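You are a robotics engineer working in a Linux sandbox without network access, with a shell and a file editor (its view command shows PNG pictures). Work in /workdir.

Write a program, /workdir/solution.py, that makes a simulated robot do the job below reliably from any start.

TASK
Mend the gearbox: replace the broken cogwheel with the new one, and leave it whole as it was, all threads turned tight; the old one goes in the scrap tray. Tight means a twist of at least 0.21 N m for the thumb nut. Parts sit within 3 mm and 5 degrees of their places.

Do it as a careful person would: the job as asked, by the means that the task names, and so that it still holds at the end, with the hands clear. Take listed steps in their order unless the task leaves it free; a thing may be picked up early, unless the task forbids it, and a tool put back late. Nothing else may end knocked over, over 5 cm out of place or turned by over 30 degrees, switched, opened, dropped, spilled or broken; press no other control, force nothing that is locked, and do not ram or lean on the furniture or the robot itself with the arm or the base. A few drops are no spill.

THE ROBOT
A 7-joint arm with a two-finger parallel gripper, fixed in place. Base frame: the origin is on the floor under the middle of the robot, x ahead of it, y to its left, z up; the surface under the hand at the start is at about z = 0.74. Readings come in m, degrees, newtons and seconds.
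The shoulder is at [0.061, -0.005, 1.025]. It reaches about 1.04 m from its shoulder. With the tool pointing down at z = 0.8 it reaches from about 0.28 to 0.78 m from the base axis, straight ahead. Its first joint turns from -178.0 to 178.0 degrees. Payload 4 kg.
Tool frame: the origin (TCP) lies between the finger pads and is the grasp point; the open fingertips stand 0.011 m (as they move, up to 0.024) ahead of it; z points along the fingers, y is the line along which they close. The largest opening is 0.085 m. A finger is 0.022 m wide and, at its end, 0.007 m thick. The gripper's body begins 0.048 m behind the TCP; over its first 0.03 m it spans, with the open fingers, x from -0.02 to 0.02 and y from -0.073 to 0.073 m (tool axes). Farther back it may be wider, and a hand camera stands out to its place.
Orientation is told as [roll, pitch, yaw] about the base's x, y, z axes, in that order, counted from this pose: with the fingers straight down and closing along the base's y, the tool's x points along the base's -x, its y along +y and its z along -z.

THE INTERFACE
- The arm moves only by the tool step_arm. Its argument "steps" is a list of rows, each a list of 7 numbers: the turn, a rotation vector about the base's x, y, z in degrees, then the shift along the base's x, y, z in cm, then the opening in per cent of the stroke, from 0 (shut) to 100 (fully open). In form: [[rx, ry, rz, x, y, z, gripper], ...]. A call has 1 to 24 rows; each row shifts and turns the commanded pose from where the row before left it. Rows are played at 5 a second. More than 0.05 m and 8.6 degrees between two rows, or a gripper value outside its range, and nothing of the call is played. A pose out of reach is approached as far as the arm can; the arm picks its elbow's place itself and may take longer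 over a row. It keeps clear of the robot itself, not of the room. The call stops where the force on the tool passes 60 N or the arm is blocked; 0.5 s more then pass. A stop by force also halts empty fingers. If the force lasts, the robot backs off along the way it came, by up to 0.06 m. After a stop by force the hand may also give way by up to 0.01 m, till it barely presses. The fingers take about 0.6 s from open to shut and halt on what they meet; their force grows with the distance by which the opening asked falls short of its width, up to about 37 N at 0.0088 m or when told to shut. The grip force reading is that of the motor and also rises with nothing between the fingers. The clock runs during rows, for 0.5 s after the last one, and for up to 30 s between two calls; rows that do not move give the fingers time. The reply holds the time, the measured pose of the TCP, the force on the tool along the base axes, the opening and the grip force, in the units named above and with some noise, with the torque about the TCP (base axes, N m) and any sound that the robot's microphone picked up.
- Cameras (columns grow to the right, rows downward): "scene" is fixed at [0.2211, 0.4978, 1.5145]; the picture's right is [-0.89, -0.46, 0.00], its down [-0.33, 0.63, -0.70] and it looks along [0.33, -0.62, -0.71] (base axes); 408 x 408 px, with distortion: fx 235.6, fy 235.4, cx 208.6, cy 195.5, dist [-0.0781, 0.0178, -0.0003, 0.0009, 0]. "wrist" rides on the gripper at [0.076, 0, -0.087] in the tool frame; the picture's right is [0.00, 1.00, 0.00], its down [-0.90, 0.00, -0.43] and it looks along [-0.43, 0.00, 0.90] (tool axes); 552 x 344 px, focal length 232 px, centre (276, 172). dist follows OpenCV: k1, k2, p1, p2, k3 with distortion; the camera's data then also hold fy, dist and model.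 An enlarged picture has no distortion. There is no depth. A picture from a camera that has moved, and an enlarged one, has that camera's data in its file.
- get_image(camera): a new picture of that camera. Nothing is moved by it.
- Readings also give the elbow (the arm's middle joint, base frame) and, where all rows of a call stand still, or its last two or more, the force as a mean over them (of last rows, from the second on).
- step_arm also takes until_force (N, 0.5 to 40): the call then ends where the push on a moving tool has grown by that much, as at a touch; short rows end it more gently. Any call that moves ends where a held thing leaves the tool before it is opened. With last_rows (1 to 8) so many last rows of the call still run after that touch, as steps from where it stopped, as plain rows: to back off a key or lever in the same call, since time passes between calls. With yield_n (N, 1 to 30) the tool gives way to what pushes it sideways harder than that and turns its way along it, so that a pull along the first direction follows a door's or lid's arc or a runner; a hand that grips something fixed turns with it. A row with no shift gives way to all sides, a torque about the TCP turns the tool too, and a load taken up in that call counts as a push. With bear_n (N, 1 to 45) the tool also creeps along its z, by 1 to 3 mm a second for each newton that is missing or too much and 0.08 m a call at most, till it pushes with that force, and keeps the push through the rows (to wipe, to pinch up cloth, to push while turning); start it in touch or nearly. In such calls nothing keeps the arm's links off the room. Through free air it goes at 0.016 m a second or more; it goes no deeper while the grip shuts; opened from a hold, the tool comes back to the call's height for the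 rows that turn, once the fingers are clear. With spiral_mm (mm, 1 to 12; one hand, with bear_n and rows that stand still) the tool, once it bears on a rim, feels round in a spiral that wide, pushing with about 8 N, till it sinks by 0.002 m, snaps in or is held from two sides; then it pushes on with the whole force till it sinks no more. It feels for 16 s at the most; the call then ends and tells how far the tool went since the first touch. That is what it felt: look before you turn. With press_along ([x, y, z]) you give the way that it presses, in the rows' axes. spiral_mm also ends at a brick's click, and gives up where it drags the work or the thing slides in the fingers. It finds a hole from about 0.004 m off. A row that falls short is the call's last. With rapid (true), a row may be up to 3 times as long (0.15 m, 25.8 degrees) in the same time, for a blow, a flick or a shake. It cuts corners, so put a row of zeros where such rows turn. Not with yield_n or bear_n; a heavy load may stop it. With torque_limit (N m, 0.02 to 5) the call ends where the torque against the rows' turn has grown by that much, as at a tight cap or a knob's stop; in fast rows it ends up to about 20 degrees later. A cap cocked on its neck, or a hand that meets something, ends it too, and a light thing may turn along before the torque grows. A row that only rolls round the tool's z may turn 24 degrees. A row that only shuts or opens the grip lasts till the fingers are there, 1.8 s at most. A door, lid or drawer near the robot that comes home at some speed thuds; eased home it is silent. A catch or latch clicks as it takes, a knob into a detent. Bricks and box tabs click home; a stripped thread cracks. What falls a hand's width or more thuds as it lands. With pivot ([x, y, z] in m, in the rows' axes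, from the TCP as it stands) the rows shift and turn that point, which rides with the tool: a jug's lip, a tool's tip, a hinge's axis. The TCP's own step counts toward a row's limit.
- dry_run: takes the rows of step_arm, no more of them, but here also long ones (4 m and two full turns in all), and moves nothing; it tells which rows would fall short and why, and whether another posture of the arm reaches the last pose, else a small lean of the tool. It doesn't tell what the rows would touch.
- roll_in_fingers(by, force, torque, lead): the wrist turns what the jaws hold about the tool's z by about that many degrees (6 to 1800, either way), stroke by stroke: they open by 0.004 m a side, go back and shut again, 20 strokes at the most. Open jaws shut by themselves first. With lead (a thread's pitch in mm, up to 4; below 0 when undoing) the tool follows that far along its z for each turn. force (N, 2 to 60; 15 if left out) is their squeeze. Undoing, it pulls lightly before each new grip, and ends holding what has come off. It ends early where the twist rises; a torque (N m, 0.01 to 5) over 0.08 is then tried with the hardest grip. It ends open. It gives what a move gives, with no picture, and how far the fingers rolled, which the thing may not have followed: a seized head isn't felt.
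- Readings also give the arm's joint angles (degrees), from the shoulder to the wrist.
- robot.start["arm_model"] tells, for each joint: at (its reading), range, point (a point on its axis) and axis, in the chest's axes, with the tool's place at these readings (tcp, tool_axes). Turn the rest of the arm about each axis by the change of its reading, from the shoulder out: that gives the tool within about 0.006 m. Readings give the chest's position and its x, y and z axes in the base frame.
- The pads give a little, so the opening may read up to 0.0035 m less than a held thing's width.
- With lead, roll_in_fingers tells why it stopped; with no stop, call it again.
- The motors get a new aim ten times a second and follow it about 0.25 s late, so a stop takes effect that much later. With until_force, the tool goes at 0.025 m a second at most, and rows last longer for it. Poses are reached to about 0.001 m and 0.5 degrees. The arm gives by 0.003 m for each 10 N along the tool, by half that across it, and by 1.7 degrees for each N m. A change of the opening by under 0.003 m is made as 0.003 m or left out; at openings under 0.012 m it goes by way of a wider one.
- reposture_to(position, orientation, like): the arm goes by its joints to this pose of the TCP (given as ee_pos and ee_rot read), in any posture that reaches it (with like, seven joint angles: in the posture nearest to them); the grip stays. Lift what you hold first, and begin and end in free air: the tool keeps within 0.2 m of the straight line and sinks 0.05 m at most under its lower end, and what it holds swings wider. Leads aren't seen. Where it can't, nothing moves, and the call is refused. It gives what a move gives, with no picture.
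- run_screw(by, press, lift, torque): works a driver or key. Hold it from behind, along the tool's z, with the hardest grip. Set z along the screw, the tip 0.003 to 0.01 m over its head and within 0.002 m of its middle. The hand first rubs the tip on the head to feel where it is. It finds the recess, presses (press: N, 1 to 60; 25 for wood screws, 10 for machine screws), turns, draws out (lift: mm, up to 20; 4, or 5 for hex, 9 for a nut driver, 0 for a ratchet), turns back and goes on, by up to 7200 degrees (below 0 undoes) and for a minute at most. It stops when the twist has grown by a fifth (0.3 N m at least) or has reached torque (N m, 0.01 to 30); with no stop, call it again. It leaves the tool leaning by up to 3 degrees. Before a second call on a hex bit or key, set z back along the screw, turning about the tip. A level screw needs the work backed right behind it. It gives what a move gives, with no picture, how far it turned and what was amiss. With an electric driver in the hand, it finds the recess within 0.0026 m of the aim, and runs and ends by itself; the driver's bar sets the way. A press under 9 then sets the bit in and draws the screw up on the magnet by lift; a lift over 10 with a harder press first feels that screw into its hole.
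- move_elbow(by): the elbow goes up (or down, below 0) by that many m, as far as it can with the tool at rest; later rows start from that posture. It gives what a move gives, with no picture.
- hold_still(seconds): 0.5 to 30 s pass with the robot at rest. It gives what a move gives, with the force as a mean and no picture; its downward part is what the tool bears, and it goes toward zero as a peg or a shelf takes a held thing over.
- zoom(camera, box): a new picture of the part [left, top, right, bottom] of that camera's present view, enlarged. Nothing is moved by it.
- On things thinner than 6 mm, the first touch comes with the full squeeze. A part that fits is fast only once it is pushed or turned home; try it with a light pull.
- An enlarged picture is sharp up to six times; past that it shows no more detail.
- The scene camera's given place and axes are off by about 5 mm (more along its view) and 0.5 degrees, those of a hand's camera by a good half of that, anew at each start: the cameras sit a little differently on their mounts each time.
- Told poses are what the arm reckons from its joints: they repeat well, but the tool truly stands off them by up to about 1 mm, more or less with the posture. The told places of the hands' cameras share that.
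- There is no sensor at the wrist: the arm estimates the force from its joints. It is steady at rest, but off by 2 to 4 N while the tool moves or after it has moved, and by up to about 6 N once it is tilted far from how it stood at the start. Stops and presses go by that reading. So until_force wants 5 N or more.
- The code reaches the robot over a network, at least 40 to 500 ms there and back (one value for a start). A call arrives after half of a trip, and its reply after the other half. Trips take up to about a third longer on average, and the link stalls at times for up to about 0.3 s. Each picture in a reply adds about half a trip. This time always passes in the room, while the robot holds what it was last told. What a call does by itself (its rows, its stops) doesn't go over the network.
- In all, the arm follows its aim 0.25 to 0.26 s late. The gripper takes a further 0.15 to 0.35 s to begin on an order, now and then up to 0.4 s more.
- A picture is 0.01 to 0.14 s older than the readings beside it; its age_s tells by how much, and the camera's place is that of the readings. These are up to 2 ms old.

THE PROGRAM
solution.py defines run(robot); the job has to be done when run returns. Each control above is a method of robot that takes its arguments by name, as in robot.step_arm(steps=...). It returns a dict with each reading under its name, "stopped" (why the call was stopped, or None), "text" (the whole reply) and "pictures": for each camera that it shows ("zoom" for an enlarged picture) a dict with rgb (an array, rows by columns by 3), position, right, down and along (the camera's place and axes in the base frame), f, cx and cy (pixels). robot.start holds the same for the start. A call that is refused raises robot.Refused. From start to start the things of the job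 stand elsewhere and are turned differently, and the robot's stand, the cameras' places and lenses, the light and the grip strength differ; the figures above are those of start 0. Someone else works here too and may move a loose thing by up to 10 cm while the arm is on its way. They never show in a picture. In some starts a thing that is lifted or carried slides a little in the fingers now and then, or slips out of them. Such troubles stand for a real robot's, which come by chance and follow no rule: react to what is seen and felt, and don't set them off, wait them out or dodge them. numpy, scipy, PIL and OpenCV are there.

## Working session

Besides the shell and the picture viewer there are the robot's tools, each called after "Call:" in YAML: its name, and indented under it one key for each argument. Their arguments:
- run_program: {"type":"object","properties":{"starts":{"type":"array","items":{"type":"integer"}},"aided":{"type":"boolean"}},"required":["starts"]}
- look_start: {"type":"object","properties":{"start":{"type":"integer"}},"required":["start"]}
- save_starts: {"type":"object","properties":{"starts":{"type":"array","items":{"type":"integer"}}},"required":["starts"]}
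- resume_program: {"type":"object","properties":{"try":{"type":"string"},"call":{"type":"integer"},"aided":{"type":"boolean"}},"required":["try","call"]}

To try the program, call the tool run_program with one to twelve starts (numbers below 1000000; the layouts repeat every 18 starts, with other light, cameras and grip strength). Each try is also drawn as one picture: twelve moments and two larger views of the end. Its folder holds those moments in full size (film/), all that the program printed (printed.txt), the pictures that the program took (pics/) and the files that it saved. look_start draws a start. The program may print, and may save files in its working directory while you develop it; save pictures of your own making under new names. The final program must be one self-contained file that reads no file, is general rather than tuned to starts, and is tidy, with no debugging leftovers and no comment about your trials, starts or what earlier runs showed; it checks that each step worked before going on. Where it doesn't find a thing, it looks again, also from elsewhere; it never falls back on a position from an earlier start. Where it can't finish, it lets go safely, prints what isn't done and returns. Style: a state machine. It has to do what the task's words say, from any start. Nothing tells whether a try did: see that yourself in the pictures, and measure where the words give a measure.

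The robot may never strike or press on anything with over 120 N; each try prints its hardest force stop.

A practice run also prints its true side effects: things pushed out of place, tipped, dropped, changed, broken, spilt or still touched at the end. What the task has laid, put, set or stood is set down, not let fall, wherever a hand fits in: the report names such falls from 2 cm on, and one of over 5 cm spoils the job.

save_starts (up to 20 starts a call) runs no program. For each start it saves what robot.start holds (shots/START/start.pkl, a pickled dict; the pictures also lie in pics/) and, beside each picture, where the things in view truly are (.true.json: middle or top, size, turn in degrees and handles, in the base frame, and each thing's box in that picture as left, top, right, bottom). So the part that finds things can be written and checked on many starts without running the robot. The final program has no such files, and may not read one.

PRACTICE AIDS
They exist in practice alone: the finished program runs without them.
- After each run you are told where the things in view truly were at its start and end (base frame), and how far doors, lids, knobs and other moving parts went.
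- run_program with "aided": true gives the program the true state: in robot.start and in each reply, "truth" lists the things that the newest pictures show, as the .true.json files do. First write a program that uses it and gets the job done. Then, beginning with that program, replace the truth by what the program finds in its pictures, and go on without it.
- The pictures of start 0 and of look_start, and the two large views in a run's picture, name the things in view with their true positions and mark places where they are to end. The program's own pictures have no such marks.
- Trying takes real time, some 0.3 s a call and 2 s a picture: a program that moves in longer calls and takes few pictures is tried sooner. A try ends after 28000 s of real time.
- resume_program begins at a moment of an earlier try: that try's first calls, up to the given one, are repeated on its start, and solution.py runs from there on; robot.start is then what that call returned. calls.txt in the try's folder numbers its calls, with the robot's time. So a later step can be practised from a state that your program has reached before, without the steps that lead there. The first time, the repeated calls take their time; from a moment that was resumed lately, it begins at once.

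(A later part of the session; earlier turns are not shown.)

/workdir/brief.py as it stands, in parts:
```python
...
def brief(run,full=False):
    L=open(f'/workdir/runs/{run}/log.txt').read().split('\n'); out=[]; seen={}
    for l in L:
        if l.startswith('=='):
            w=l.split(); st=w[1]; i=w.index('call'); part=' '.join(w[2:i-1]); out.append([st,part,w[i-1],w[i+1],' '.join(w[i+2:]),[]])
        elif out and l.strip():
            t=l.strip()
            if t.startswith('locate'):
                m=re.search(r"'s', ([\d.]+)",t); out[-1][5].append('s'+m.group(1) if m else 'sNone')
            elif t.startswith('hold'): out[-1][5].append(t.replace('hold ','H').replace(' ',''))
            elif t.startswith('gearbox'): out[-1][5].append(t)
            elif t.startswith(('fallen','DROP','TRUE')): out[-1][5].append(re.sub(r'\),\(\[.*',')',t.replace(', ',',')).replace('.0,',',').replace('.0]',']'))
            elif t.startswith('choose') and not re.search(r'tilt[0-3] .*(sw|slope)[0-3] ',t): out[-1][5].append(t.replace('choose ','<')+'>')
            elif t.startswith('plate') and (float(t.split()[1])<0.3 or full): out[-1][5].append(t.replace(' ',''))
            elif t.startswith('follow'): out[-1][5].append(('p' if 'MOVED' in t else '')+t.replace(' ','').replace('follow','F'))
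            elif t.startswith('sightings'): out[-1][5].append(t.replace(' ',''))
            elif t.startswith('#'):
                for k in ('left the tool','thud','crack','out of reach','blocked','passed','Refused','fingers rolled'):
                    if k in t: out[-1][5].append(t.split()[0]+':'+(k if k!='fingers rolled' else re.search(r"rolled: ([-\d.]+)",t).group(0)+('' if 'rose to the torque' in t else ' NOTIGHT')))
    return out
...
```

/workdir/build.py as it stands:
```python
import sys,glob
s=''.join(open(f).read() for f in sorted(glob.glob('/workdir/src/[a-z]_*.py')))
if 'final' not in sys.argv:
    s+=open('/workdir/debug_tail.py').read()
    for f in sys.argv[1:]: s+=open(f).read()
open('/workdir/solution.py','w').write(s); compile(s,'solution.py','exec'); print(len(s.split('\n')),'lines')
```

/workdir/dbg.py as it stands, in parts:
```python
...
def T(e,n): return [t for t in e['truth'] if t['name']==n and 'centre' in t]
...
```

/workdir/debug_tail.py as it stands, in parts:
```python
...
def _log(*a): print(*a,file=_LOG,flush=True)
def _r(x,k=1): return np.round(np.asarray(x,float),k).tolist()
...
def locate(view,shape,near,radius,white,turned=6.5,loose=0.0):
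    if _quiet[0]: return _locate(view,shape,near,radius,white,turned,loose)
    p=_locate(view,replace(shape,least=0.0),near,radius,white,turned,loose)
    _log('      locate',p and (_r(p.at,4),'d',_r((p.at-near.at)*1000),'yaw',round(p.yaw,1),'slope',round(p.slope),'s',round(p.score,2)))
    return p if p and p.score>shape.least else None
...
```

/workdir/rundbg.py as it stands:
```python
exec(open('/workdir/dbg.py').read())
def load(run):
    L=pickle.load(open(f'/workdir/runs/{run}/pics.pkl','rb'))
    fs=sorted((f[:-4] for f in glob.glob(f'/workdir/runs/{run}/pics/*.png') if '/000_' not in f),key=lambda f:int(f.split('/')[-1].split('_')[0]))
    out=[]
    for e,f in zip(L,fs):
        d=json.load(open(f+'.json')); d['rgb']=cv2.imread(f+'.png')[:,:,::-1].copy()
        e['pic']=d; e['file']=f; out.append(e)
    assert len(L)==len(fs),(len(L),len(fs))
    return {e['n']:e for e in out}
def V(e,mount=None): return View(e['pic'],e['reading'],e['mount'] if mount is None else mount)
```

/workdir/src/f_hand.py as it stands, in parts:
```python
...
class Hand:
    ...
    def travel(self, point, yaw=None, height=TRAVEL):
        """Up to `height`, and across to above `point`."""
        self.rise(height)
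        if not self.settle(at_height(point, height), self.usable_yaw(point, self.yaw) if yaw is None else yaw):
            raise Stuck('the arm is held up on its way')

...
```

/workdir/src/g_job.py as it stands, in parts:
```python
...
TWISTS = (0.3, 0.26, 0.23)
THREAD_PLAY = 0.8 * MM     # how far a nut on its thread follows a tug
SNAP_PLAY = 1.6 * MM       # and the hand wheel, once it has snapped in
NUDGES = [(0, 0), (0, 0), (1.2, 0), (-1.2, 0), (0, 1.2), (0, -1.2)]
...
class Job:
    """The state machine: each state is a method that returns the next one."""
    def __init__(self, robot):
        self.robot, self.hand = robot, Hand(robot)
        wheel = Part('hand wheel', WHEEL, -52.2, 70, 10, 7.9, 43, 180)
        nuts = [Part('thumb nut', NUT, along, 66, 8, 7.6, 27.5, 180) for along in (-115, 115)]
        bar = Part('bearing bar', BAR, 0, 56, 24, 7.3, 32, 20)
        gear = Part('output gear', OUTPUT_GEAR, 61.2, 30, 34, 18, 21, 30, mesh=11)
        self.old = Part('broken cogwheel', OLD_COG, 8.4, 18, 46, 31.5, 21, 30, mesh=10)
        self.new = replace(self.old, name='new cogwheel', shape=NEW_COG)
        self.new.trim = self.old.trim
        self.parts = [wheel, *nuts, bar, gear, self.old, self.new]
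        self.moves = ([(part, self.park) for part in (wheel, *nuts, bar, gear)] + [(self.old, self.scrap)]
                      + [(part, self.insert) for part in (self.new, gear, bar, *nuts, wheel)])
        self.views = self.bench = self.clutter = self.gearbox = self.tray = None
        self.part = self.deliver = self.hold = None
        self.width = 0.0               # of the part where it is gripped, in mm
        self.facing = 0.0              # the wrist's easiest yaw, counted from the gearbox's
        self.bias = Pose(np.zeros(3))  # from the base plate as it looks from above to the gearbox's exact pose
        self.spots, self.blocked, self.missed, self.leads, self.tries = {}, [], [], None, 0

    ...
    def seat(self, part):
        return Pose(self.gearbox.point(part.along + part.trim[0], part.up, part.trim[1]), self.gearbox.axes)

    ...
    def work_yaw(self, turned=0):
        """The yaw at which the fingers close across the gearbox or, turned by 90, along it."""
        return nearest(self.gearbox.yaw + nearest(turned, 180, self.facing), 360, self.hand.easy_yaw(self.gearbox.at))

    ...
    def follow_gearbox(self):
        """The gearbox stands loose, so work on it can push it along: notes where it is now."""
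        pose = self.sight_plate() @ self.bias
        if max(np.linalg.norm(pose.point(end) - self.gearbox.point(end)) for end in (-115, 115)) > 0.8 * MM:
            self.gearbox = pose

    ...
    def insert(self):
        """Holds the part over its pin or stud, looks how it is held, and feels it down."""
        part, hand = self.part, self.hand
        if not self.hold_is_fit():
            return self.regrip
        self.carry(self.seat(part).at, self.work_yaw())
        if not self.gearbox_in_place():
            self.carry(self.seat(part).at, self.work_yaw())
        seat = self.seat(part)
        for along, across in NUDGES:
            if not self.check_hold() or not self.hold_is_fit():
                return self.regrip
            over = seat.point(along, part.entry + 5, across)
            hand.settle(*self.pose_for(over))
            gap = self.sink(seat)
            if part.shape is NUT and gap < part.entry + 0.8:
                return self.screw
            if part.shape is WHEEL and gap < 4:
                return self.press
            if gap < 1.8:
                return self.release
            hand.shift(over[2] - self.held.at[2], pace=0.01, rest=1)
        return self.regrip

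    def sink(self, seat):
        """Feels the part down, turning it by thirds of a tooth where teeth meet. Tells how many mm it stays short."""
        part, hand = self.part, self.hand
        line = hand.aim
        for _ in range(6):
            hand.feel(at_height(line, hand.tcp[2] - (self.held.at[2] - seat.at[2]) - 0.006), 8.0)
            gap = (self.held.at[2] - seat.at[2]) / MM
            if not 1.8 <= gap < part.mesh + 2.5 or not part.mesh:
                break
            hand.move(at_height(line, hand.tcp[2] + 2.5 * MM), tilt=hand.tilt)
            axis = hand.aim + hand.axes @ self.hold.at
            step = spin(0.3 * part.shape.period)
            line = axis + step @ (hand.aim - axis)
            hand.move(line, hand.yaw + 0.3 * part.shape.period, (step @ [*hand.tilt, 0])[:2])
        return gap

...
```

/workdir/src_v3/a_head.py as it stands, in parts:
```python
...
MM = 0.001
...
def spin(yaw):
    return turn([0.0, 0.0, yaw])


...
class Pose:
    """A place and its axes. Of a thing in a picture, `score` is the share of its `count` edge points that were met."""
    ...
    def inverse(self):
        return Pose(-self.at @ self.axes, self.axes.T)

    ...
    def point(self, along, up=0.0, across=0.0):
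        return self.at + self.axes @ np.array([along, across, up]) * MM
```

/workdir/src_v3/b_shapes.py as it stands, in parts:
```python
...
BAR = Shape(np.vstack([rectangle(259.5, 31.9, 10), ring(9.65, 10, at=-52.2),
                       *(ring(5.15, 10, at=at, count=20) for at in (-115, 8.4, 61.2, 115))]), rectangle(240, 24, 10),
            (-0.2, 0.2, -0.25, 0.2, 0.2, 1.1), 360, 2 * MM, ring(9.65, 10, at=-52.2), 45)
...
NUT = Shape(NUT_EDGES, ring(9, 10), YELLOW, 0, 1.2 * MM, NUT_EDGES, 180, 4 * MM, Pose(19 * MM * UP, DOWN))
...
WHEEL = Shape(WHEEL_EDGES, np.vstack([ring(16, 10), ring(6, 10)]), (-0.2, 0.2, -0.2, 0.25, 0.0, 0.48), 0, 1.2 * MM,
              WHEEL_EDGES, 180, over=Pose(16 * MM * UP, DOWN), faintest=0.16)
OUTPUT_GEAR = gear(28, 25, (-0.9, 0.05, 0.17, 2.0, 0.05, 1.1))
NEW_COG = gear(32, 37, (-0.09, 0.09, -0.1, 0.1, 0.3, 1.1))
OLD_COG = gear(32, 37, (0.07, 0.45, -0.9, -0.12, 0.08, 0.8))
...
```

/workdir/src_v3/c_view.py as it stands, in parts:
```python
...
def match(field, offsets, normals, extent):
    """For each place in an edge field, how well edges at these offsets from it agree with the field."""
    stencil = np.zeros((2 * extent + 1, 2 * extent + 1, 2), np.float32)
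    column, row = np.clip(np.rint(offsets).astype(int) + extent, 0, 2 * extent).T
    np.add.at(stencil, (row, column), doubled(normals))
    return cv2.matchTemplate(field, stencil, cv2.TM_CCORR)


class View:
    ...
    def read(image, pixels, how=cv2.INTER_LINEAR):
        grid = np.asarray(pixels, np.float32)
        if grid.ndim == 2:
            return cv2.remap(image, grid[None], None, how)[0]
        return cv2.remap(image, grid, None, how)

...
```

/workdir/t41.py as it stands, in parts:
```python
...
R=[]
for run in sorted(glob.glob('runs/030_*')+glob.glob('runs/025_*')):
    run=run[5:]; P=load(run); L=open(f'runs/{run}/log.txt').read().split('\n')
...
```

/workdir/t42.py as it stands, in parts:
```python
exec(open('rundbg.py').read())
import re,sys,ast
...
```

```bash
cd /workdir; cat > t44.py <<'E'
exec(open('rundbg.py').read())
import re,sys,ast
np.set_printoptions(precision=1,suppress=True,floatmode='fixed')
SH={'hand wheel':WHEEL,'thumb nut':NUT,'bearing bar':BAR,'output gear':OUTPUT_GEAR,'broken cogwheel':OLD_COG,'new cogwheel':NEW_COG}
R=[]
for run in sorted(glob.glob('runs/030_*')+glob.glob('runs/025_*')):
    run=run[5:]; P=load(run); L=open(f'runs/{run}/log.txt').read().split('\n')
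    for k,l in enumerate(L):
        m=re.match(r'\s+hold True (\[.*?\]) (\[.*?\]) s([\d.]+)',l)
        if not m: continue
        n=int(L[k-1].split()[0][1:]); e=P[n]; v=V(e); sh=SH[e['part']]; prior=Pose(*e['hold'])
        ts=T(e,e['part'].replace('new ',''))
        if not ts: continue
        t=min(ts,key=lambda t:np.linalg.norm(t['centre']-v.tool.at))
        est=np.array(ast.literal_eval(m.group(1))); tl=ast.literal_eval(m.group(2))
        up=np.array([*np.radians(tl),-1]); 
        true=(np.array(t['centre'])-v.tool.at)@v.tool.axes*1000-up*sh.height*500
        fx=locate(v,replace(sh,least=0.),v.tool@prior,0.012,e['white']); 
        if fx is None: continue
        fh=v.tool.inverse@fx
        R.append((run,n,e['part'],prior.at*1000,est,float(m.group(3)),fh.at*1000,fx.score,true,tl))
pickle.dump(R,open('hold.pkl','wb'))
for part in SH:
    Q=[r for r in R if r[2]==part and max(map(abs,r[9]))<6]
    for nm,i in (('prior',3),('est',4),('fixed',6)):
        d=np.array([r[i]-r[8] for r in Q]); print(part,len(Q),nm,'med',np.median(d,0),'mad',np.median(abs(d-np.median(d,0)),0),'max',abs(d-np.median(d,0)).max(0))
    for r in Q:
        if abs(r[4][2]-r[3][2])>1.3: print('    ',r[0],r[1],'est-prior',r[4]-r[3],'true-prior',r[8]-r[3],'s',r[5],'fixed s',round(r[7],2),r[9])
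E
time python3 t44.py
```

```text
hand wheel 47 prior med [-0.2  0.1  0.2] mad [0.7 0.2 0.2] max [1.9 1.2 4.1]
hand wheel 47 est med [ 0.4  0.2 -0.4] mad [0.4 0.2 0.3] max [1.3 0.8 0.8]
hand wheel 47 fixed med [-0.1  0.2  0.2] mad [0.5 0.2 0.2] max [2.2 0.7 4.1]
     025_start108 30 est-prior [ 0.5 -0.2 -5.3] true-prior [ 0.1 -0.0 -4.3] s 0.96 fixed s 0.42 [-0.3, -0.0]
     030_start130 33 est-prior [ 0.6  0.3 -1.3] true-prior [-0.4  0.1 -0.6] s 0.9 fixed s 0.81 [-0.7, 0.3]
thumb nut 94 prior med [-0.1 -0.0 -0.9] mad [0.5 0.4 1.0] max [2.0 1.5 2.2]
thumb nut 94 est med [ 0.2  0.0 -0.3] mad [0.3 0.3 0.3] max [1.7 1.0 1.0]
thumb nut 94 fixed med [ 0.4  0.0 -0.9] mad [0.7 0.4 1.0] max [2.3 1.2 2.2]
     025_start108 170 est-prior [ 0.5 -0.3  1.6] true-prior [0.8 0.2 2.4] s 0.98 fixed s 0.96 [-0.3, -0.4]
     025_start109 164 est-prior [ 0.1 -0.7  1.6] true-prior [ 1.1 -0.6  1.4] s 0.97 fixed s 0.97 [-0.3, 0.3]
     025_start110 96 est-prior [0.3 0.5 1.7] true-prior [ 0.4 -0.4  1.5] s 0.94 fixed s 0.88 [-0.3, 0.4]
     025_start110 165 est-prior [0.2 0.4 1.4] true-prior [-0.2 -0.5  1.7] s 0.96 fixed s 0.96 [0.2, -0.0]
     025_start111 103 est-prior [1.6 0.4 1.5] true-prior [ 1.3 -0.5  2.1] s 0.99 fixed s 0.81 [-1.9, 2.0]
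     025_start112 167 est-prior [ 1.3 -0.4  1.5] true-prior [ 0.7 -0.2  2.1] s 0.93 fixed s 0.83 [-0.9, 0.6]
     025_start113 97 est-prior [ 0.4 -0.1  1.7] true-prior [-0.2 -0.2  1.1] s 0.95 fixed s 0.86 [-0.7, 0.2]
     025_start114 98 est-prior [-0.5 -0.2  1.6] true-prior [-1.1  0.1  2.5] s 0.92 fixed s 0.95 [-0.4, -0.1]
     025_start116 95 est-prior [0.7 0.2 1.6] true-prior [ 0.3 -0.5  1.8] s 0.91 fixed s 0.91 [-0.3, -0.1]
     025_start116 165 est-prior [0.6 0.3 1.4] true-prior [-0.3 -0.4  1.5] s 0.96 fixed s 0.97 [-0.7, -0.1]
     025_start117 169 est-prior [0.3 0.7 1.4] true-prior [1.1 0.3 2.3] s 0.94 fixed s 0.94 [-0.8, 0.3]
     025_start118 100 est-prior [-0.4  0.0  1.6] true-prior [-1.1 -0.2  2.5] s 0.96 fixed s 0.96 [-0.6, 0.1]
     025_start118 168 est-prior [-1.2  0.3  1.7] true-prior [-1.1  0.7  2.4] s 0.96 fixed s 0.9 [-1.0, 0.3]
     025_start119 100 est-prior [ 0.0 -0.0  1.5] true-prior [-0.2 -1.1  1.2] s 0.92 fixed s 0.99 [-0.2, 0.4]
     025_start119 176 est-prior [-0.3  0.4  1.5] true-prior [-1.2 -0.4  1.5] s 0.98 fixed s 0.88 [-0.7, 0.0]
     030_start120 100 est-prior [-0.6  0.1  1.4] true-prior [-0.7  0.5  1.8] s 0.97 fixed s 0.97 [-0.6, 0.5]
     030_start121 100 est-prior [ 0.1 -0.2  1.8] true-prior [0.2 0.3 2.4] s 0.95 fixed s 0.94 [-0.6, 0.1]
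     030_start121 170 est-prior [ 0.6 -0.7  1.5] true-prior [ 0.1 -0.2  1.7] s 0.94 fixed s 0.95 [-0.4, 0.1]
     030_start122 103 est-prior [-0.0  0.1  1.8] true-prior [0.2 0.9 1.7] s 0.96 fixed s 0.75 [-0.5, -0.1]
     030_start122 179 est-prior [ 1.3 -0.2  2.1] true-prior [1.9 0.2 2.6] s 1.0 fixed s 0.77 [-0.7, 0.4]
     030_start124 103 est-prior [ 1.4 -0.5  1.3] true-prior [ 1.3 -0.5  1.2] s 0.95 fixed s 0.94 [-0.9, 0.1]
     030_start125 96 est-prior [0.7 0.4 1.3] true-prior [0.6 0.7 1.4] s 0.94 fixed s 0.95 [-0.7, 0.1]
     030_start126 98 est-prior [ 0.0 -0.4  1.5] true-prior [0.2 0.3 1.2] s 0.98 fixed s 0.93 [-1.0, 0.2]
     030_start126 172 est-prior [ 0.5 -0.1  1.9] true-prior [1.0 0.3 2.4] s 0.99 fixed s 0.75 [-1.0, 0.1]
     030_start127 103 est-prior [ 0.5 -0.1  1.8] true-prior [-0.4 -0.1  2.4] s 0.94 fixed s 0.89 [-0.4, 0.2]
     030_start127 173 est-prior [0.6 0.1 1.8] true-prior [0.1 0.8 2.0] s 0.97 fixed s 0.74 [-0.4, -0.1]
     030_start128 100 est-prior [ 0.7 -0.2  1.6] true-prior [-0.1  0.7  2.1] s 0.99 fixed s 0.91 [-0.2, 0.3]
     030_start128 172 est-prior [ 0.9 -0.3  1.4] true-prior [ 0.6 -0.3  1.8] s 0.98 fixed s 0.98 [-0.4, -0.1]
     030_start129 103 est-prior [1.5 0.5 1.4] true-prior [1.1 0.9 2.0] s 0.96 fixed s 0.75 [-2.3, -0.6]
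     030_start129 172 est-prior [ 0.7 -0.3  1.5] true-prior [ 0.5 -0.2  2.2] s 0.97 fixed s 0.95 [-0.7, 0.5]
     030_start129 678 est-prior [-0.2  0.5  2.2] true-prior [-0.0  1.0  2.0] s 1.0 fixed s 0.68 [-0.9, -0.7]
     030_start131 101 est-prior [1.7 0.2 1.9] true-prior [-0.1 -0.5  3.1] s 0.97 fixed s 0.76 [-0.9, 0.0]
bearing bar 47 prior med [-0.4 -0.1  0.1] mad [0.6 0.3 0.3] max [2.4 1.3 0.8]
bearing bar 47 est med [-0.5  0.0  0.3] mad [0.3 0.3 0.4] max [1.5 1.0 1.5]
bearing bar 47 fixed med [-0.3 -0.0  0.1] mad [0.4 0.4 0.3] max [2.2 0.9 0.8]
     025_start109 190 est-prior [-1.4 -0.2  1.5] true-prior [-2.0  0.6  0.1] s 0.79 fixed s 0.67 [0.5, -0.1]
     025_start111 197 est-prior [-1.2  0.1  1.3] true-prior [-1.3  0.3  0.7] s 0.81 fixed s 0.78 [0.8, 0.7]
     025_start113 190 est-prior [-0.8 -0.0  1.4] true-prior [-0.6  0.3  0.7] s 0.86 fixed s 0.75 [0.1, 1.1]
     025_start117 192 est-prior [-1.4 -0.1  1.6] true-prior [-0.9 -0.1  0.2] s 0.77 fixed s 0.71 [0.4, 1.0]
output gear 54 prior med [-0.1 -0.2 -0.2] mad [0.6 0.3 0.3] max [2.2 1.3 4.5]
output gear 54 est med [-0.5  0.0  0.2] mad [0.5 0.4 0.4] max [2.8 0.9 2.9]
output gear 54 fixed med [ 0.1 -0.0 -0.2] mad [0.5 0.3 0.3] max [3.9 0.9 4.5]
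     025_start111 224 est-prior [ 1.8 -0.1 -2.0] true-prior [-0.5  0.6  0.4] s 0.88 fixed s 0.87 [0.5, 0.1]
     025_start117 216 est-prior [-0.4  0.2  4.7] true-prior [0.3 0.3 4.2] s 0.9 fixed s 0.77 [0.3, -0.0]
     030_start124 223 est-prior [-0.8 -0.1  5.6] true-prior [0.0 0.1 4.6] s 0.88 fixed s 0.7 [0.7, 0.2]
     030_start124 304 est-prior [ 1.3  0.4 -1.6] true-prior [-0.2  0.8  0.2] s 0.87 fixed s 0.85 [0.7, -0.0]
     030_start126 221 est-prior [-0.2  0.0  4.4] true-prior [ 0.8 -0.1  4.2] s 0.81 fixed s 0.72 [0.5, 0.0]
     030_start128 312 est-prior [-0.6 -0.4  3.0] true-prior [-1.2 -0.7  2.2] s 0.95 fixed s 0.76 [0.5, -0.1]
     030_start130 224 est-prior [ 1.6 -0.2 -2.0] true-prior [ 0.2 -0.1  0.2] s 0.88 fixed s 0.85 [0.7, -0.2]
     030_start130 309 est-prior [ 1.8  0.5 -2.4] true-prior [-0.3  0.8  0.3] s 0.87 fixed s 0.84 [0.2, 0.1]
     030_start130 402 est-prior [-1.9 -0.0  2.2] true-prior [-1.1  0.4  2.0] s 0.87 fixed s 0.88 [0.2, -0.2]
broken cogwheel 26 prior med [-0.1  0.1 -0.1] mad [0.4 0.5 0.2] max [2.7 1.6 6.5]
broken cogwheel 26 est med [-0.0  0.2 -0.2] mad [0.2 0.4 0.3] max [1.2 1.2 1.0]
broken cogwheel 26 fixed med [ 0.0  0.2 -0.1] mad [0.4 0.4 0.2] max [4.7 1.2 6.5]
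     025_start114 324 est-prior [-0.6 -0.6  6.5] true-prior [-0.3 -0.6  6.6] s 0.85 fixed s 0.34 [0.7, 0.1]
     030_start123 253 est-prior [-0.6  0.3  2.8] true-prior [-0.7  0.7  3.0] s 0.91 fixed s 0.57 [0.7, 0.1]
new cogwheel 24 prior med [-0.4  0.1  0.1] mad [0.6 0.2 0.3] max [1.9 1.5 0.7]
new cogwheel 24 est med [-0.2 -0.0 -0.1] mad [0.4 0.2 0.3] max [1.4 0.9 1.0]
new cogwheel 24 fixed med [-0.2  0.0  0.1] mad [0.5 0.2 0.3] max [1.7 1.0 0.7]
real	0m27.355s
user	0m26.995s
sys	0m0.364s
```

Call:
run_program:
  starts: [147,165]
  aided: true

```text
start 147: the program ran to its end; ended at 969 s after 543 calls; force stops 0; side effects: none; picture: runs/031_start147/film.png
truly, at the start (base frame, m): gearbox base middle [0.704, 0.166, 0.777], turned -107.0 degrees; pinion gear middle [0.72, 0.216, 0.789], turned -107.0 degrees; cogwheel middle [0.531, 0.411, 0.758], turned 87.0 degrees; output gear middle [0.686, 0.107, 0.782], turned -107.0 degrees; bearing bar middle [0.704, 0.166, 0.801], turned -107.0 degrees; thumb nut middle [0.738, 0.276, 0.813], turned -107.0 degrees; thumb nut middle [0.67, 0.056, 0.813], turned -107.0 degrees; hand wheel middle [0.72, 0.216, 0.818], turned -107.0 degrees; broken cogwheel middle [0.702, 0.158, 0.777], turned -107.0 degrees; scrap tray top [0.708, -0.17, 0.744], turned -90.0 degrees; leaflet middle [0.932, 0.13, 0.873], turned -83.0 degrees
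truly, at the end (base frame, m): gearbox base middle [0.704, 0.166, 0.777], turned -107.0 degrees; pinion gear middle [0.72, 0.215, 0.789], turned -115.0 degrees; cogwheel middle [0.702, 0.158, 0.777], turned 89.0 degrees; output gear middle [0.686, 0.108, 0.782], turned -103.0 degrees; bearing bar middle [0.704, 0.166, 0.801], turned -107.0 degrees; thumb nut middle [0.738, 0.276, 0.813], turned -138.0 degrees; thumb nut middle [0.67, 0.056, 0.813], turned -84.0 degrees; hand wheel middle [0.72, 0.215, 0.818], turned -108.0 degrees; broken cogwheel middle [0.71, -0.17, 0.762], turned 165.0 degrees; scrap tray top [0.708, -0.17, 0.744], turned -90.0 degrees; scrap tray middle [0.708, -0.17, 0.755], turned -90.0 degrees; yellow plug middle [0.565, -0.33, 0.747], turned -90.0 degrees
The gearbox is mended.

start 165: the program ran to its end; ended at 1130 s after 584 calls; force stops 0; side effects: none; picture: runs/031_start165/film.png
truly, at the start (base frame, m): gearbox base middle [0.704, 0.166, 0.777], turned -107.0 degrees; pinion gear middle [0.72, 0.216, 0.789], turned -107.0 degrees; cogwheel middle [0.531, 0.411, 0.758], turned 87.0 degrees; output gear middle [0.686, 0.107, 0.782], turned -107.0 degrees; bearing bar middle [0.704, 0.166, 0.801], turned -107.0 degrees; thumb nut middle [0.738, 0.276, 0.813], turned -107.0 degrees; thumb nut middle [0.67, 0.056, 0.813], turned -107.0 degrees; hand wheel middle [0.72, 0.216, 0.818], turned -107.0 degrees; broken cogwheel middle [0.702, 0.158, 0.777], turned -107.0 degrees; scrap tray top [0.708, -0.17, 0.744], turned -90.0 degrees
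truly, at the end (base frame, m): gearbox base middle [0.705, 0.166, 0.777], turned -107.0 degrees; pinion gear middle [0.72, 0.215, 0.789], turned -104.0 degrees; cogwheel middle [0.702, 0.158, 0.777], turned 93.0 degrees; output gear middle [0.686, 0.108, 0.782], turned -104.0 degrees; bearing bar middle [0.705, 0.166, 0.801], turned -108.0 degrees; thumb nut middle [0.739, 0.276, 0.813], turned -111.0 degrees; thumb nut middle [0.67, 0.056, 0.813], turned -90.0 degrees; hand wheel middle [0.72, 0.215, 0.818], turned -107.0 degrees; broken cogwheel middle [0.709, -0.17, 0.762], turned 165.0 degrees; scrap tray top [0.708, -0.17, 0.744], turned -90.0 degrees; scrap tray middle [0.708, -0.17, 0.755], turned -90.0 degrees; yellow plug middle [0.565, -0.33, 0.747], turned -90.0 degrees
The gearbox is mended.
```

```bash
cd /workdir; python3 brief.py runs/031_* | cut -c1-260; grep -h -E "follow|gearbox \[" runs/031_*/log.txt; awk '/== screw/{p=1} p{print; n++} n>14{exit}' runs/031_start147/log.txt | cut -c1-150;  awk '/== screw/{p=1} p{print; n++} n>14{exit}' runs/031_start165/log.txt | cut -c1-150
```

```text
##### runs/031_start147 952.5 s 532 calls
  grasp output gear 406.5 #219  s0.67
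##### runs/031_start165 1112.0 s 573 calls
  grasp output gear 565.9 #311  sNone
  search output gear 572.1 #315  pF[[-0.2,0.8],[-0.2,-0.3]]s0.69MOVED fallen [([0.596,-0.038,0.752],0,0.76,291) fallen [([0.596,-0.039,0.752],0,0.9,405)]
   gearbox [0.7043, 0.1666, 0.74] -107.04 0.82 mount [-0.62, -1.56, 1.26, 0.17, -0.21, 0.04] bias [0.2, 0.3, 0.0] -0.04
      follow [[0.1, -0.1], [0.1, 0.1]] s0.88 
      follow [[-0.2, 0.0], [-0.2, 0.4]] s0.79 
      follow [[0.3, 0.3], [0.3, 0.2]] s0.73 
      follow [[-0.0, -0.4], [-0.0, -0.0]] s0.76 
   gearbox [0.7048, 0.1651, 0.74] -107.37 0.85 mount [-0.32, -2.35, 2.26, 0.17, -0.15, 0.06] bias [-0.5, 0.1, 0.0] -0.09
      follow [[-0.3, 0.4], [-0.3, -0.2]] s0.83 
      follow [[0.0, 0.6], [0.0, -0.1]] s0.64 
      follow [[-0.2, 0.8], [-0.2, -0.3]] s0.69 MOVED
      follow [[0.2, 0.1], [0.2, 0.4]] s0.85 
      follow [[-0.0, 0.6], [-0.0, 0.4]] s0.83 
== screw thumb nut 602.2 call 368
    #369 1 603.0 [0.7371, 0.2761, 0.838] e [0.0, 0.0, -1.9] [1.8, 1.9, -106.7] F [7.0, 1.0, -3.0] w 0.028 41.4 j [-34.0, 16.0, 46.0] 
    #370 5 605.4 [0.7372, 0.2762, 0.8372] e [0.1, 0.1, -2.7] [1.4, -2.6, -8.5] F [3.0, 2.0, -3.0] w 0.0276 40.8 j [-42.0, 18.0, 143.0] 
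    #371 1 606.3 [0.7372, 0.2757, 0.8372] e [0.1, -0.4, 0.8] [1.8, -2.6, -7.9] F [0.0, -1.0, 3.0] w 0.0276 41.1 j [-42.0, 19.0, 143.0] 
    #372 13 612.1 [0.7371, 0.276, 0.8354] e [0.0, -0.1, 0.0] [-1.2, -2.5, 52.1] F [0.0, -1.0, -0.0] w 0.0268 40.7 j [44.0, 19.0, -143.0] 
    #373 1 613.0 [0.7371, 0.276, 0.8354] e [0.0, -0.1, -1.5] [-1.1, -2.6, 52.2] F [0.0, -1.0, -2.0] w 0.0268 41.3 j [44.0, 19.0, -143.0] 
    #374 2 614.0 [0.7371, 0.2759, 0.8354] e [0.0, -0.2, -5.0] [-0.9, -2.5, 52.1] F [0.0, -1.0, -9.0] w 0.0268 40.4 j [44.0, 19.0, -143.0] 
    #375 1 614.8 [0.7371, 0.2759, 0.8354] e [0.0, -0.2, -1.5] [-0.9, -2.6, 52.2] F [-1.0, -2.0, -5.0] w 0.0268 40.7 j [43.0, 19.0, -143.0] 
    #376 1 616.9 [0.7372, 0.2759, 0.8358] e [0.1, -0.2, -1.1] [-0.9, -2.7, 52.2] F [2.0, -1.0, 1.0] w 0.0364 0.1 j [43.0, 19.0, -142.0] 
    #377 13 623.0 [0.7372, 0.2759, 0.8364] e [0.1, -0.2, -0.5] [1.7, -2.5, -7.9] F [2.0, -0.0, 0.0] w 0.0364 0.1 j [-39.0, 18.0, 144.0] 
    #378 2 624.1 [0.7374, 0.2757, 0.8391] e [-0.2, -0.3, -1.3] [1.4, -2.3, -7.9] F [1.0, -1.0, -1.0] w 0.0364 0.0 j [-39.0, 16.0, 144.0] 
    #379 2 625.1 [0.7374, 0.2754, 0.8414] e [-0.2, -0.6, 1.0] [1.5, -2.3, -8.0] F [1.0, 0.0, -1.0] w 0.0364 0.1 j [-39.0, 16.0, 144.0] 
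    #380 2 626.2 [0.7381, 0.2763, 0.8407] e [0.5, 0.3, 0.3] [0.8, -2.4, -8.0] F [3.0, -1.0, -0.0] w 0.0364 0.3 j [-38.0, 13.0, 145.0] 
    #381 1 627.4 [0.7379, 0.2761, 0.8406] e [0.3, 0.1, 0.2] [0.6, -2.3, -8.0] F [2.0, -2.0, -0.0] w 0.0276 40.5 j [-38.0, 12.0, 145.0] 
    #382 13 633.3 [0.7373, 0.2765, 0.8396] e [-0.3, 0.5, 0.2] [-1.6, -2.2, 52.1] F [-2.0, -2.0, 2.0] w 0.0268 40.8 j [40.0, 18.0, -144.0] 
== screw thumb nut 744.0 call 410
    #411 1 745.0 [0.7385, 0.2754, 0.8375] e [0.0, 0.0, -2.0] [1.5, 2.7, -107.8] F [2.0, 5.0, -3.0] w 0.0279 36.3 j [-40.0, 16.0, 45.0] 
    #412 5 747.5 [0.7385, 0.2747, 0.8374] e [0.2, -0.1, -2.1] [2.7, -2.2, -8.5] F [-1.0, 2.0, -1.0] w 0.0283 35.9 j [-48.0, 18.0, 142.0] 
    #413 1 748.5 [0.7388, 0.2746, 0.8374] e [0.5, -0.2, 1.4] [3.0, -2.4, -8.3] F [0.0, 2.0, 4.0] w 0.0279 35.5 j [-48.0, 20.0, 142.0] 
    #414 13 754.4 [0.7389, 0.2749, 0.8348] e [0.2, 0.3, -0.2] [-0.2, -3.5, 51.7] F [-3.0, 2.0, 1.0] w 0.0279 35.7 j [36.0, 20.0, -143.0] 
    #415 1 755.4 [0.7389, 0.2749, 0.8348] e [0.2, 0.3, -1.7] [-0.2, -3.5, 51.8] F [-4.0, 2.0, 0.0] w 0.0279 35.6 j [36.0, 20.0, -143.0] 
    #416 2 756.6 [0.7389, 0.275, 0.8348] e [0.2, 0.4, -5.2] [-0.1, -3.4, 51.7] F [-2.0, 3.0, -4.0] w 0.0279 36.2 j [36.0, 19.0, -143.0] 
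    #417 1 757.5 [0.7389, 0.2749, 0.8348] e [0.2, 0.3, -1.7] [-0.1, -3.4, 51.7] F [-2.0, 3.0, -1.0] w 0.0279 35.9 j [36.0, 19.0, -143.0] 
    #418 1 758.9 [0.7393, 0.2735, 0.8356] e [0.6, -1.1, -0.9] [-0.1, -3.4, 52.2] F [-0.0, 1.0, 2.0] w 0.0363 0.1 j [36.0, 19.0, -143.0] 
    #419 13 765.1 [0.7391, 0.2734, 0.8359] e [0.4, -1.2, -0.6] [2.7, -2.3, -7.9] F [-1.0, 1.0, 2.0] w 0.0363 0.1 j [-41.0, 19.0, 144.0] 
    #420 2 766.3 [0.7395, 0.2747, 0.8407] e [0.5, -0.3, 0.3] [1.7, -2.8, -8.0] F [0.0, 2.0, 3.0] w 0.0367 0.0 j [-40.0, 18.0, 144.0] 
    #421 2 767.5 [0.7393, 0.2746, 0.8397] e [0.3, -0.4, -0.7] [1.5, -2.1, -8.0] F [-0.0, 1.0, 3.0] w 0.0363 0.2 j [-40.0, 13.0, 145.0] 
    #422 1 768.8 [0.7394, 0.2746, 0.8396] e [0.4, -0.4, -0.8] [1.5, -2.1, -7.9] F [0.0, 2.0, 3.0] w 0.0273 36.2 j [-40.0, 13.0, 145.0] 
    #423 13 774.8 [0.7386, 0.2754, 0.838] e [-0.4, 0.4, -1.4] [-1.5, -2.1, 51.8] F [-3.0, 3.0, 1.0] w 0.0269 36.2 j [38.0, 16.0, -145.0] 
    #424 1 776.0 [0.7392, 0.2747, 0.8386] e [0.2, -0.3, -0.8] [-1.5, -2.1, 52.2] F [0.0, 2.0, 1.0] w 0.0359 0.1 j [38.0, 16.0, -145.0] 
```

```bash
cd /workdir; python3 - <<'E'
p='src/g_job.py'; s=open(p).read()
def rep(a,b,n=1):
    global s
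    assert s.count(a)==n,(a,s.count(a)); s=s.replace(a,b)
rep("""            if part.shape is WHEEL and gap < 4:
                return self.press
            if gap < 1.8:
                return self.release
""","""            if gap < SEATED:
                return self.press if part.shape is WHEEL else self.release
""")
rep("if not 1.8 <= gap < part.mesh + 2.5 or not part.mesh:","if not SEATED <= gap < part.mesh + 2.5:")
rep("""THREAD_PLAY =""","""SEATED = 4.0               # mm; a part that has landed on anything but its seat stays higher than this
THREAD_PLAY =""")
rep("for end in (-115, 115)) > 0.8 * MM","for end in (-115, 115)) > MM")
open(p,'w').write(s)
E
cat > exp_move.py <<'E'

_gp=Job.gearbox_in_place; _rng=np.random.default_rng(5); _last=[None]
def _gip(self):
    if _last[0]!=len(self.moves) and _rng.random()<0.7:
        d=_rng.uniform(0.004,0.1)*spin(_rng.uniform(0,360))[:,0]; a=_rng.uniform(-20,20)*(_rng.random()<0.5)
        g=self.gearbox; self._true=g
        self.gearbox=Pose(g.at+d,spin(g.yaw+a)); _log('DROP fake',_r(d@g.axes*1000,0),round(a))
        h=self.hand; h.travel(self.seat(self.part).at,self.work_yaw(),h.aim[2])
        r=_gp(self); _log('TRUE',r,[_r(((self.gearbox.point(u)-g.point(u))@g.axes)[:2]*1000) for u in (-115,115)])
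    else: r=_gp(self)
    _last[0]=len(self.moves)
    return r
Job.gearbox_in_place=_gip
E
python3 build.py exp_move.py
```

```text
1698 lines
```

Call:
run_program:
  starts: [25,32]
  aided: true

```text
start 25: the program ran to its end; ended at 1425 s after 776 calls; force stops 0; side effects: none; picture: runs/032_start25/film.png
truly, at the start (base frame, m): gearbox base middle [0.582, 0.103, 0.777], turned -130.0 degrees; pinion gear middle [0.616, 0.143, 0.789], turned -130.0 degrees; cogwheel middle [0.622, 0.338, 0.758], turned 66.0 degrees; output gear middle [0.543, 0.056, 0.782], turned -130.0 degrees; bearing bar middle [0.582, 0.103, 0.801], turned -130.0 degrees; thumb nut middle [0.656, 0.191, 0.813], turned -130.0 degrees; thumb nut middle [0.508, 0.015, 0.813], turned -130.0 degrees; hand wheel middle [0.616, 0.143, 0.818], turned -130.0 degrees; broken cogwheel middle [0.577, 0.097, 0.777], turned -130.0 degrees; scrap tray top [0.658, -0.17, 0.744], turned -90.0 degrees
truly, at the end (base frame, m): gearbox base middle [0.581, 0.103, 0.777], turned -130.0 degrees; pinion gear middle [0.614, 0.143, 0.789], turned -132.0 degrees; cogwheel middle [0.576, 0.096, 0.777], turned 74.0 degrees; output gear middle [0.542, 0.056, 0.782], turned -130.0 degrees; bearing bar middle [0.581, 0.103, 0.801], turned -130.0 degrees; thumb nut middle [0.655, 0.191, 0.813], turned -105.0 degrees; thumb nut middle [0.508, 0.014, 0.813], turned -75.0 degrees; hand wheel middle [0.614, 0.143, 0.818], turned -130.0 degrees; broken cogwheel middle [0.659, -0.17, 0.762], turned 164.0 degrees; scrap tray top [0.658, -0.17, 0.744], turned -90.0 degrees; scrap tray middle [0.658, -0.17, 0.755], turned -90.0 degrees; leaflet middle [0.834, 0.156, 0.873],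 turned -93.0 degrees; yellow plug middle [0.516, -0.33, 0.747], turned -90.0 degrees
The gearbox is mended.

start 32: the program ran to its end; ended at 1570 s after 881 calls; force stops 0; side effects: none; picture: runs/032_start32/film.png
truly, at the start (base frame, m): gearbox base middle [0.721, 0.099, 0.777], turned -82.0 degrees; pinion gear middle [0.714, 0.151, 0.789], turned -82.0 degrees; cogwheel middle [0.521, 0.327, 0.758], turned -36.0 degrees; output gear middle [0.73, 0.038, 0.782], turned -82.0 degrees; bearing bar middle [0.721, 0.099, 0.801], turned -82.0 degrees; thumb nut middle [0.704, 0.213, 0.813], turned -82.0 degrees; thumb nut middle [0.738, -0.015, 0.813], turned -82.0 degrees; hand wheel middle [0.714, 0.151, 0.818], turned -82.0 degrees; broken cogwheel middle [0.722, 0.091, 0.777], turned -82.0 degrees; scrap tray top [0.611, -0.151, 0.744], turned -179.0 degrees; scrap tray middle [0.611, -0.151, 0.755], turned -179.0 degrees; yellow plug middle [0.565, -0.43, 0.747], turned -90.0 degrees; red plug middle [0.564, -0.48, 0.747], turned -90.0 degrees
truly, at the end (base frame, m): gearbox base middle [0.721, 0.099, 0.777], turned -82.0 degrees; pinion gear middle [0.714, 0.15, 0.789], turned -83.0 degrees; cogwheel middle [0.722, 0.091, 0.777], turned -36.0 degrees; output gear middle [0.73, 0.039, 0.782], turned -78.0 degrees; bearing bar middle [0.722, 0.099, 0.801], turned -82.0 degrees; thumb nut middle [0.704, 0.213, 0.813], turned -168.0 degrees; thumb nut middle [0.738, -0.015, 0.813], turned 178.0 degrees; hand wheel middle [0.714, 0.15, 0.818], turned -75.0 degrees; broken cogwheel middle [0.612, -0.151, 0.762], turned 164.0 degrees; scrap tray top [0.611, -0.151, 0.744], turned -179.0 degrees; scrap tray middle [0.611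, -0.151, 0.755], turned -179.0 degrees; leaflet middle [0.928, 0.029, 0.873], turned -88.0 degrees
The gearbox is mended.
```

```bash
cd /workdir; python3 brief.py runs/032_* | cut -c1-300
```

```text
##### runs/032_start25 1405.6 s 765 calls
  approach thumb nut 233.0 #119  DROP fake [-27,16,0] -5 plate0.06[-0.3,0.3,0.0] pF[[29.1,-23.4],[28.4,-4.4]]s0.81MOVED TRUE False [[0.5,-0.3],[0.5,-0]]
  approach bearing bar 398.7 #203  DROP fake [-6,7,0] 6 plate0.14[-0.2,-0.5,0.0] pF[[5.4,5.2],[4.1,-19.1]]s0.83MOVED TRUE False [[-0,0.2],[-0,0.4]]
  approach output gear 446.7 #234  DROP fake [-5,97,0] 14 plate0.11[0.2,0.3,0.0] pF[[-14.8,-68.2],[-21.5,-123.3]]s0.77MOVED TRUE False [[-0.1,0.2],[-0.1,-0.1]]
  approach broken cogwheel 494.2 #266  DROP fake [-61,33,0] 2 plate0.07[0.2,-0.7,0.0] pF[[59.9,-30.8],[59.7,-39.5]]s0.77MOVED TRUE False [[0.3,-0.4],[0.3,-0.2]]
  insert output gear 614.4 #348  DROP fake [8,69,0] 0 plate0.2[0.0,1.3,0.0] pF[[-8.5,-68.7],[-8.5,-68.4]]s0.83MOVED TRUE False [[-0.2,0],[-0.2,0.3]] HTrue[0.7,-0.3,36.3][0.6,-0.3]s0.86
  insert thumb nut 697.9 #407  DROP fake [-47,55,0] 0 plate0.06[0.4,0.7,0.0] F[[0.0,0.0],[-0.0,-0.0]]s0.00 TRUE False [[-46.5,54.6],[-46.5,55.1]] HTrue[0.4,-0.2,24.9][0.2,-0.2]s1.00
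  regrip thumb nut 761.5 #438  HTrue[1.0,-0.1,25.1][-0.5,-0.6]s0.94 s0.97 F[[0.0,0.0],[-0.0,-0.0]]s0.00
  insert thumb nut 805.1 #466  plate0.08[0.4,0.5,0.0] F[[0.0,0.0],[-0.0,-0.0]]s0.00 HTrue[1.3,-0.0,25.0][-0.3,-0.0]s0.98
  regrip thumb nut 865.6 #495  HTrue[1.8,-0.2,25.1][-1.0,-0.0]s0.94 s0.96 F[[0.0,0.0],[-0.0,-0.0]]s0.00
  insert thumb nut 909.0 #523  plate0.06[0.3,-0.1,0.0] F[[0.0,0.0],[-0.0,-0.0]]s0.00 HTrue[0.9,-0.3,24.9][0.2,0.9]s0.98
  regrip thumb nut 969.4 #552  HTrue[1.5,-0.3,25.1][-0.5,0.8]s0.92 s0.95 pF[[46.9,-54.8],[46.9,-56.0]]s0.72MOVED
  release thumb nut 1162.0 #638  pF[[0.5,-1.0],[0.5,0.7]]s0.80MOVED s0.97
  insert thumb nut 1192.4 #657  DROP fake [18,30,0] -7 plate0.06[0.0,-0.0,0.0] pF[[-13.0,-47.1],[-14.9,-17.9]]s0.82MOVED TRUE False [[-0.3,0.1],[-0.3,-0.1]] HTrue[0.8,-0.2,25.6][-0.3,-0.4]s0.96
  insert hand wheel 1372.6 #741  DROP fake [25,40,0] -11 plate0.06[-0.3,-0.9,0.0] pF[[-15.2,-64.4],[-19.1,-22.5]]s0.80MOVED TRUE False [[0.6,0.2],[0.6,-0.1]] HTrue[1.5,-0.2,23.3][-0.7,0.0]s0.84
##### runs/032_start32 1555.9 s 871 calls
  calibrate None 17.1 #9  sightings[([0.72,0.103,0.74],0.28)] s0.67 s0.69 gearbox [0.7211, 0.0988, 0.74] -81.82 0.76 mount [0.39, -0.15, 1.42, 0.05, 0.01, -0.01] bias [-0.2, 0.3, 0.0] 0.13
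  park hand wheel 51.1 #31  HTrue[0.8,0.3,23.7][-0.5,-0.6]s0.81 #37:left the tool
  recover hand wheel 59.0 #37  
  search hand wheel 60.6 #38  F[[-0.3,-0.5],[-0.3,0.1]]s0.62 fallen [([0.647,0.314,0.748],0,0.87,108) fallen [([0.647,0.314,0.748],0,0.94,125)]
  approach thumb nut 290.3 #161  DROP fake [-6,31,0] -5 plate0.07[-0.4,0.3,0.0] pF[[9.3,-41.1],[8.4,-21.2]]s0.46MOVED TRUE False [[0.2,-1.5],[0.2,-0.3]]
  park thumb nut 437.0 #230  HTrue[0.3,0.0,27.9][-0.7,0.0]s0.97 s0.97 pF[[0.1,1.0],[0.1,0.5]]s0.63MOVED
  approach bearing bar 459.9 #249  DROP fake [1,9,0] 6 plate0.18[-0.3,0.3,0.0] pF[[-1.6,3.2],[-2.9,-21.1]]s0.77MOVED TRUE False [[-0,-0.7],[-0,-0.5]]
  approach output gear 497.9 #279  DROP fake [69,69,0] 14 plate0.07[-0.4,0.0,0.0] pF[[-80.4,-22.7],[-87.0,-77.2]]s0.77MOVED TRUE False [[-0.2,0.1],[-0.2,0.3]]
  approach broken cogwheel 539.2 #312  DROP fake [-16,67,0] 2 plate0.16[-0.0,-0.1,0.0] pF[[13.5,-63.1],[13.4,-71.7]]s0.85MOVED TRUE False [[0,0.1],[0,0.4]]
  release new cogwheel 626.8 #379  s0.66
  insert output gear 649.6 #399  DROP fake [57,39,0] 0 plate0.15[-1.0,1.7,0.0] pF[[-56.7,-39.1],[-56.7,-40.1]]s0.72MOVED TRUE False [[0.2,0.3],[0.2,-0.7]] HTrue[-0.3,0.0,36.8][0.3,0.3]s0.84
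  miss thumb nut 718.8 #458  
  search thumb nut 720.9 #460  F[[0.2,-0.2],[0.2,0.0]]s0.68 fallen [([0.508,0.046,0.747],0,0.76,114) fallen [([0.508,0.046,0.747],0,0.97,177)
  insert thumb nut 790.1 #494  #495:left the tool
  recover thumb nut 791.7 #495  
  search thumb nut 793.1 #496  F[[0.0,0.3],[0.0,0.5]]s0.64 fallen [] fallen [] sightings[([0.648,-0.319,0.74],0.49),([0.616,-0.156,0.74],0.33),([0.616,-0.17,0.74],0.3),([0.611,-0.163,0.74],0.27)] fallen [([0.648,-0.319,0.747],0,0.84,140) fallen [] fallen [] fallen [] fallen [] fallen [([0.65,0.019,0
  approach thumb nut 1087.2 #615  <yaw+32 tilt55 cam+0.8 sw35 room4>
  grasp thumb nut 1092.2 #616  <yaw+32 tilt55 cam+0.8 sw35 room4>
  regrip thumb nut 1107.4 #624  <yaw+11 tilt17 cam-0.3 slope18 room4> s0.98 fallen [([0.569,0.208,0.747],0,0.95,174) F[[-0.0,0.5],[-0.0,-0.1]]s0.60
  insert thumb nut 1168.7 #667  DROP fake [10,71,0] 0 plate0.13[-0.1,0.2,0.0] pF[[-10.4,-71.7],[-10.4,-71.3]]s0.68MOVED TRUE False [[-0.4,-0.7],[-0.4,0.2]] HTrue[0.7,0.1,25.7][0.0,-0.1]s0.95
  insert thumb nut 1342.9 #754  DROP fake [34,7,0] -7 plate0.1[0.1,-0.3,0.0] pF[[-32.2,-25.7],[-34.0,3.1]]s0.67MOVED TRUE False [[0.2,0.5],[0.2,-0.2]] HTrue[0.7,0.2,25.6][-0.6,0.2]s0.95
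  insert hand wheel 1524.0 #842  DROP fake [46,8,0] -11 plate0.05[0.1,-0.0,0.0] pF[[-42.0,-36.7],[-45.9,5.9]]s0.62MOVED TRUE False [[0.4,0.3],[0.4,0.7]] HTrue[0.7,0.3,23.3][-0.8,-0.2]s0.85
```

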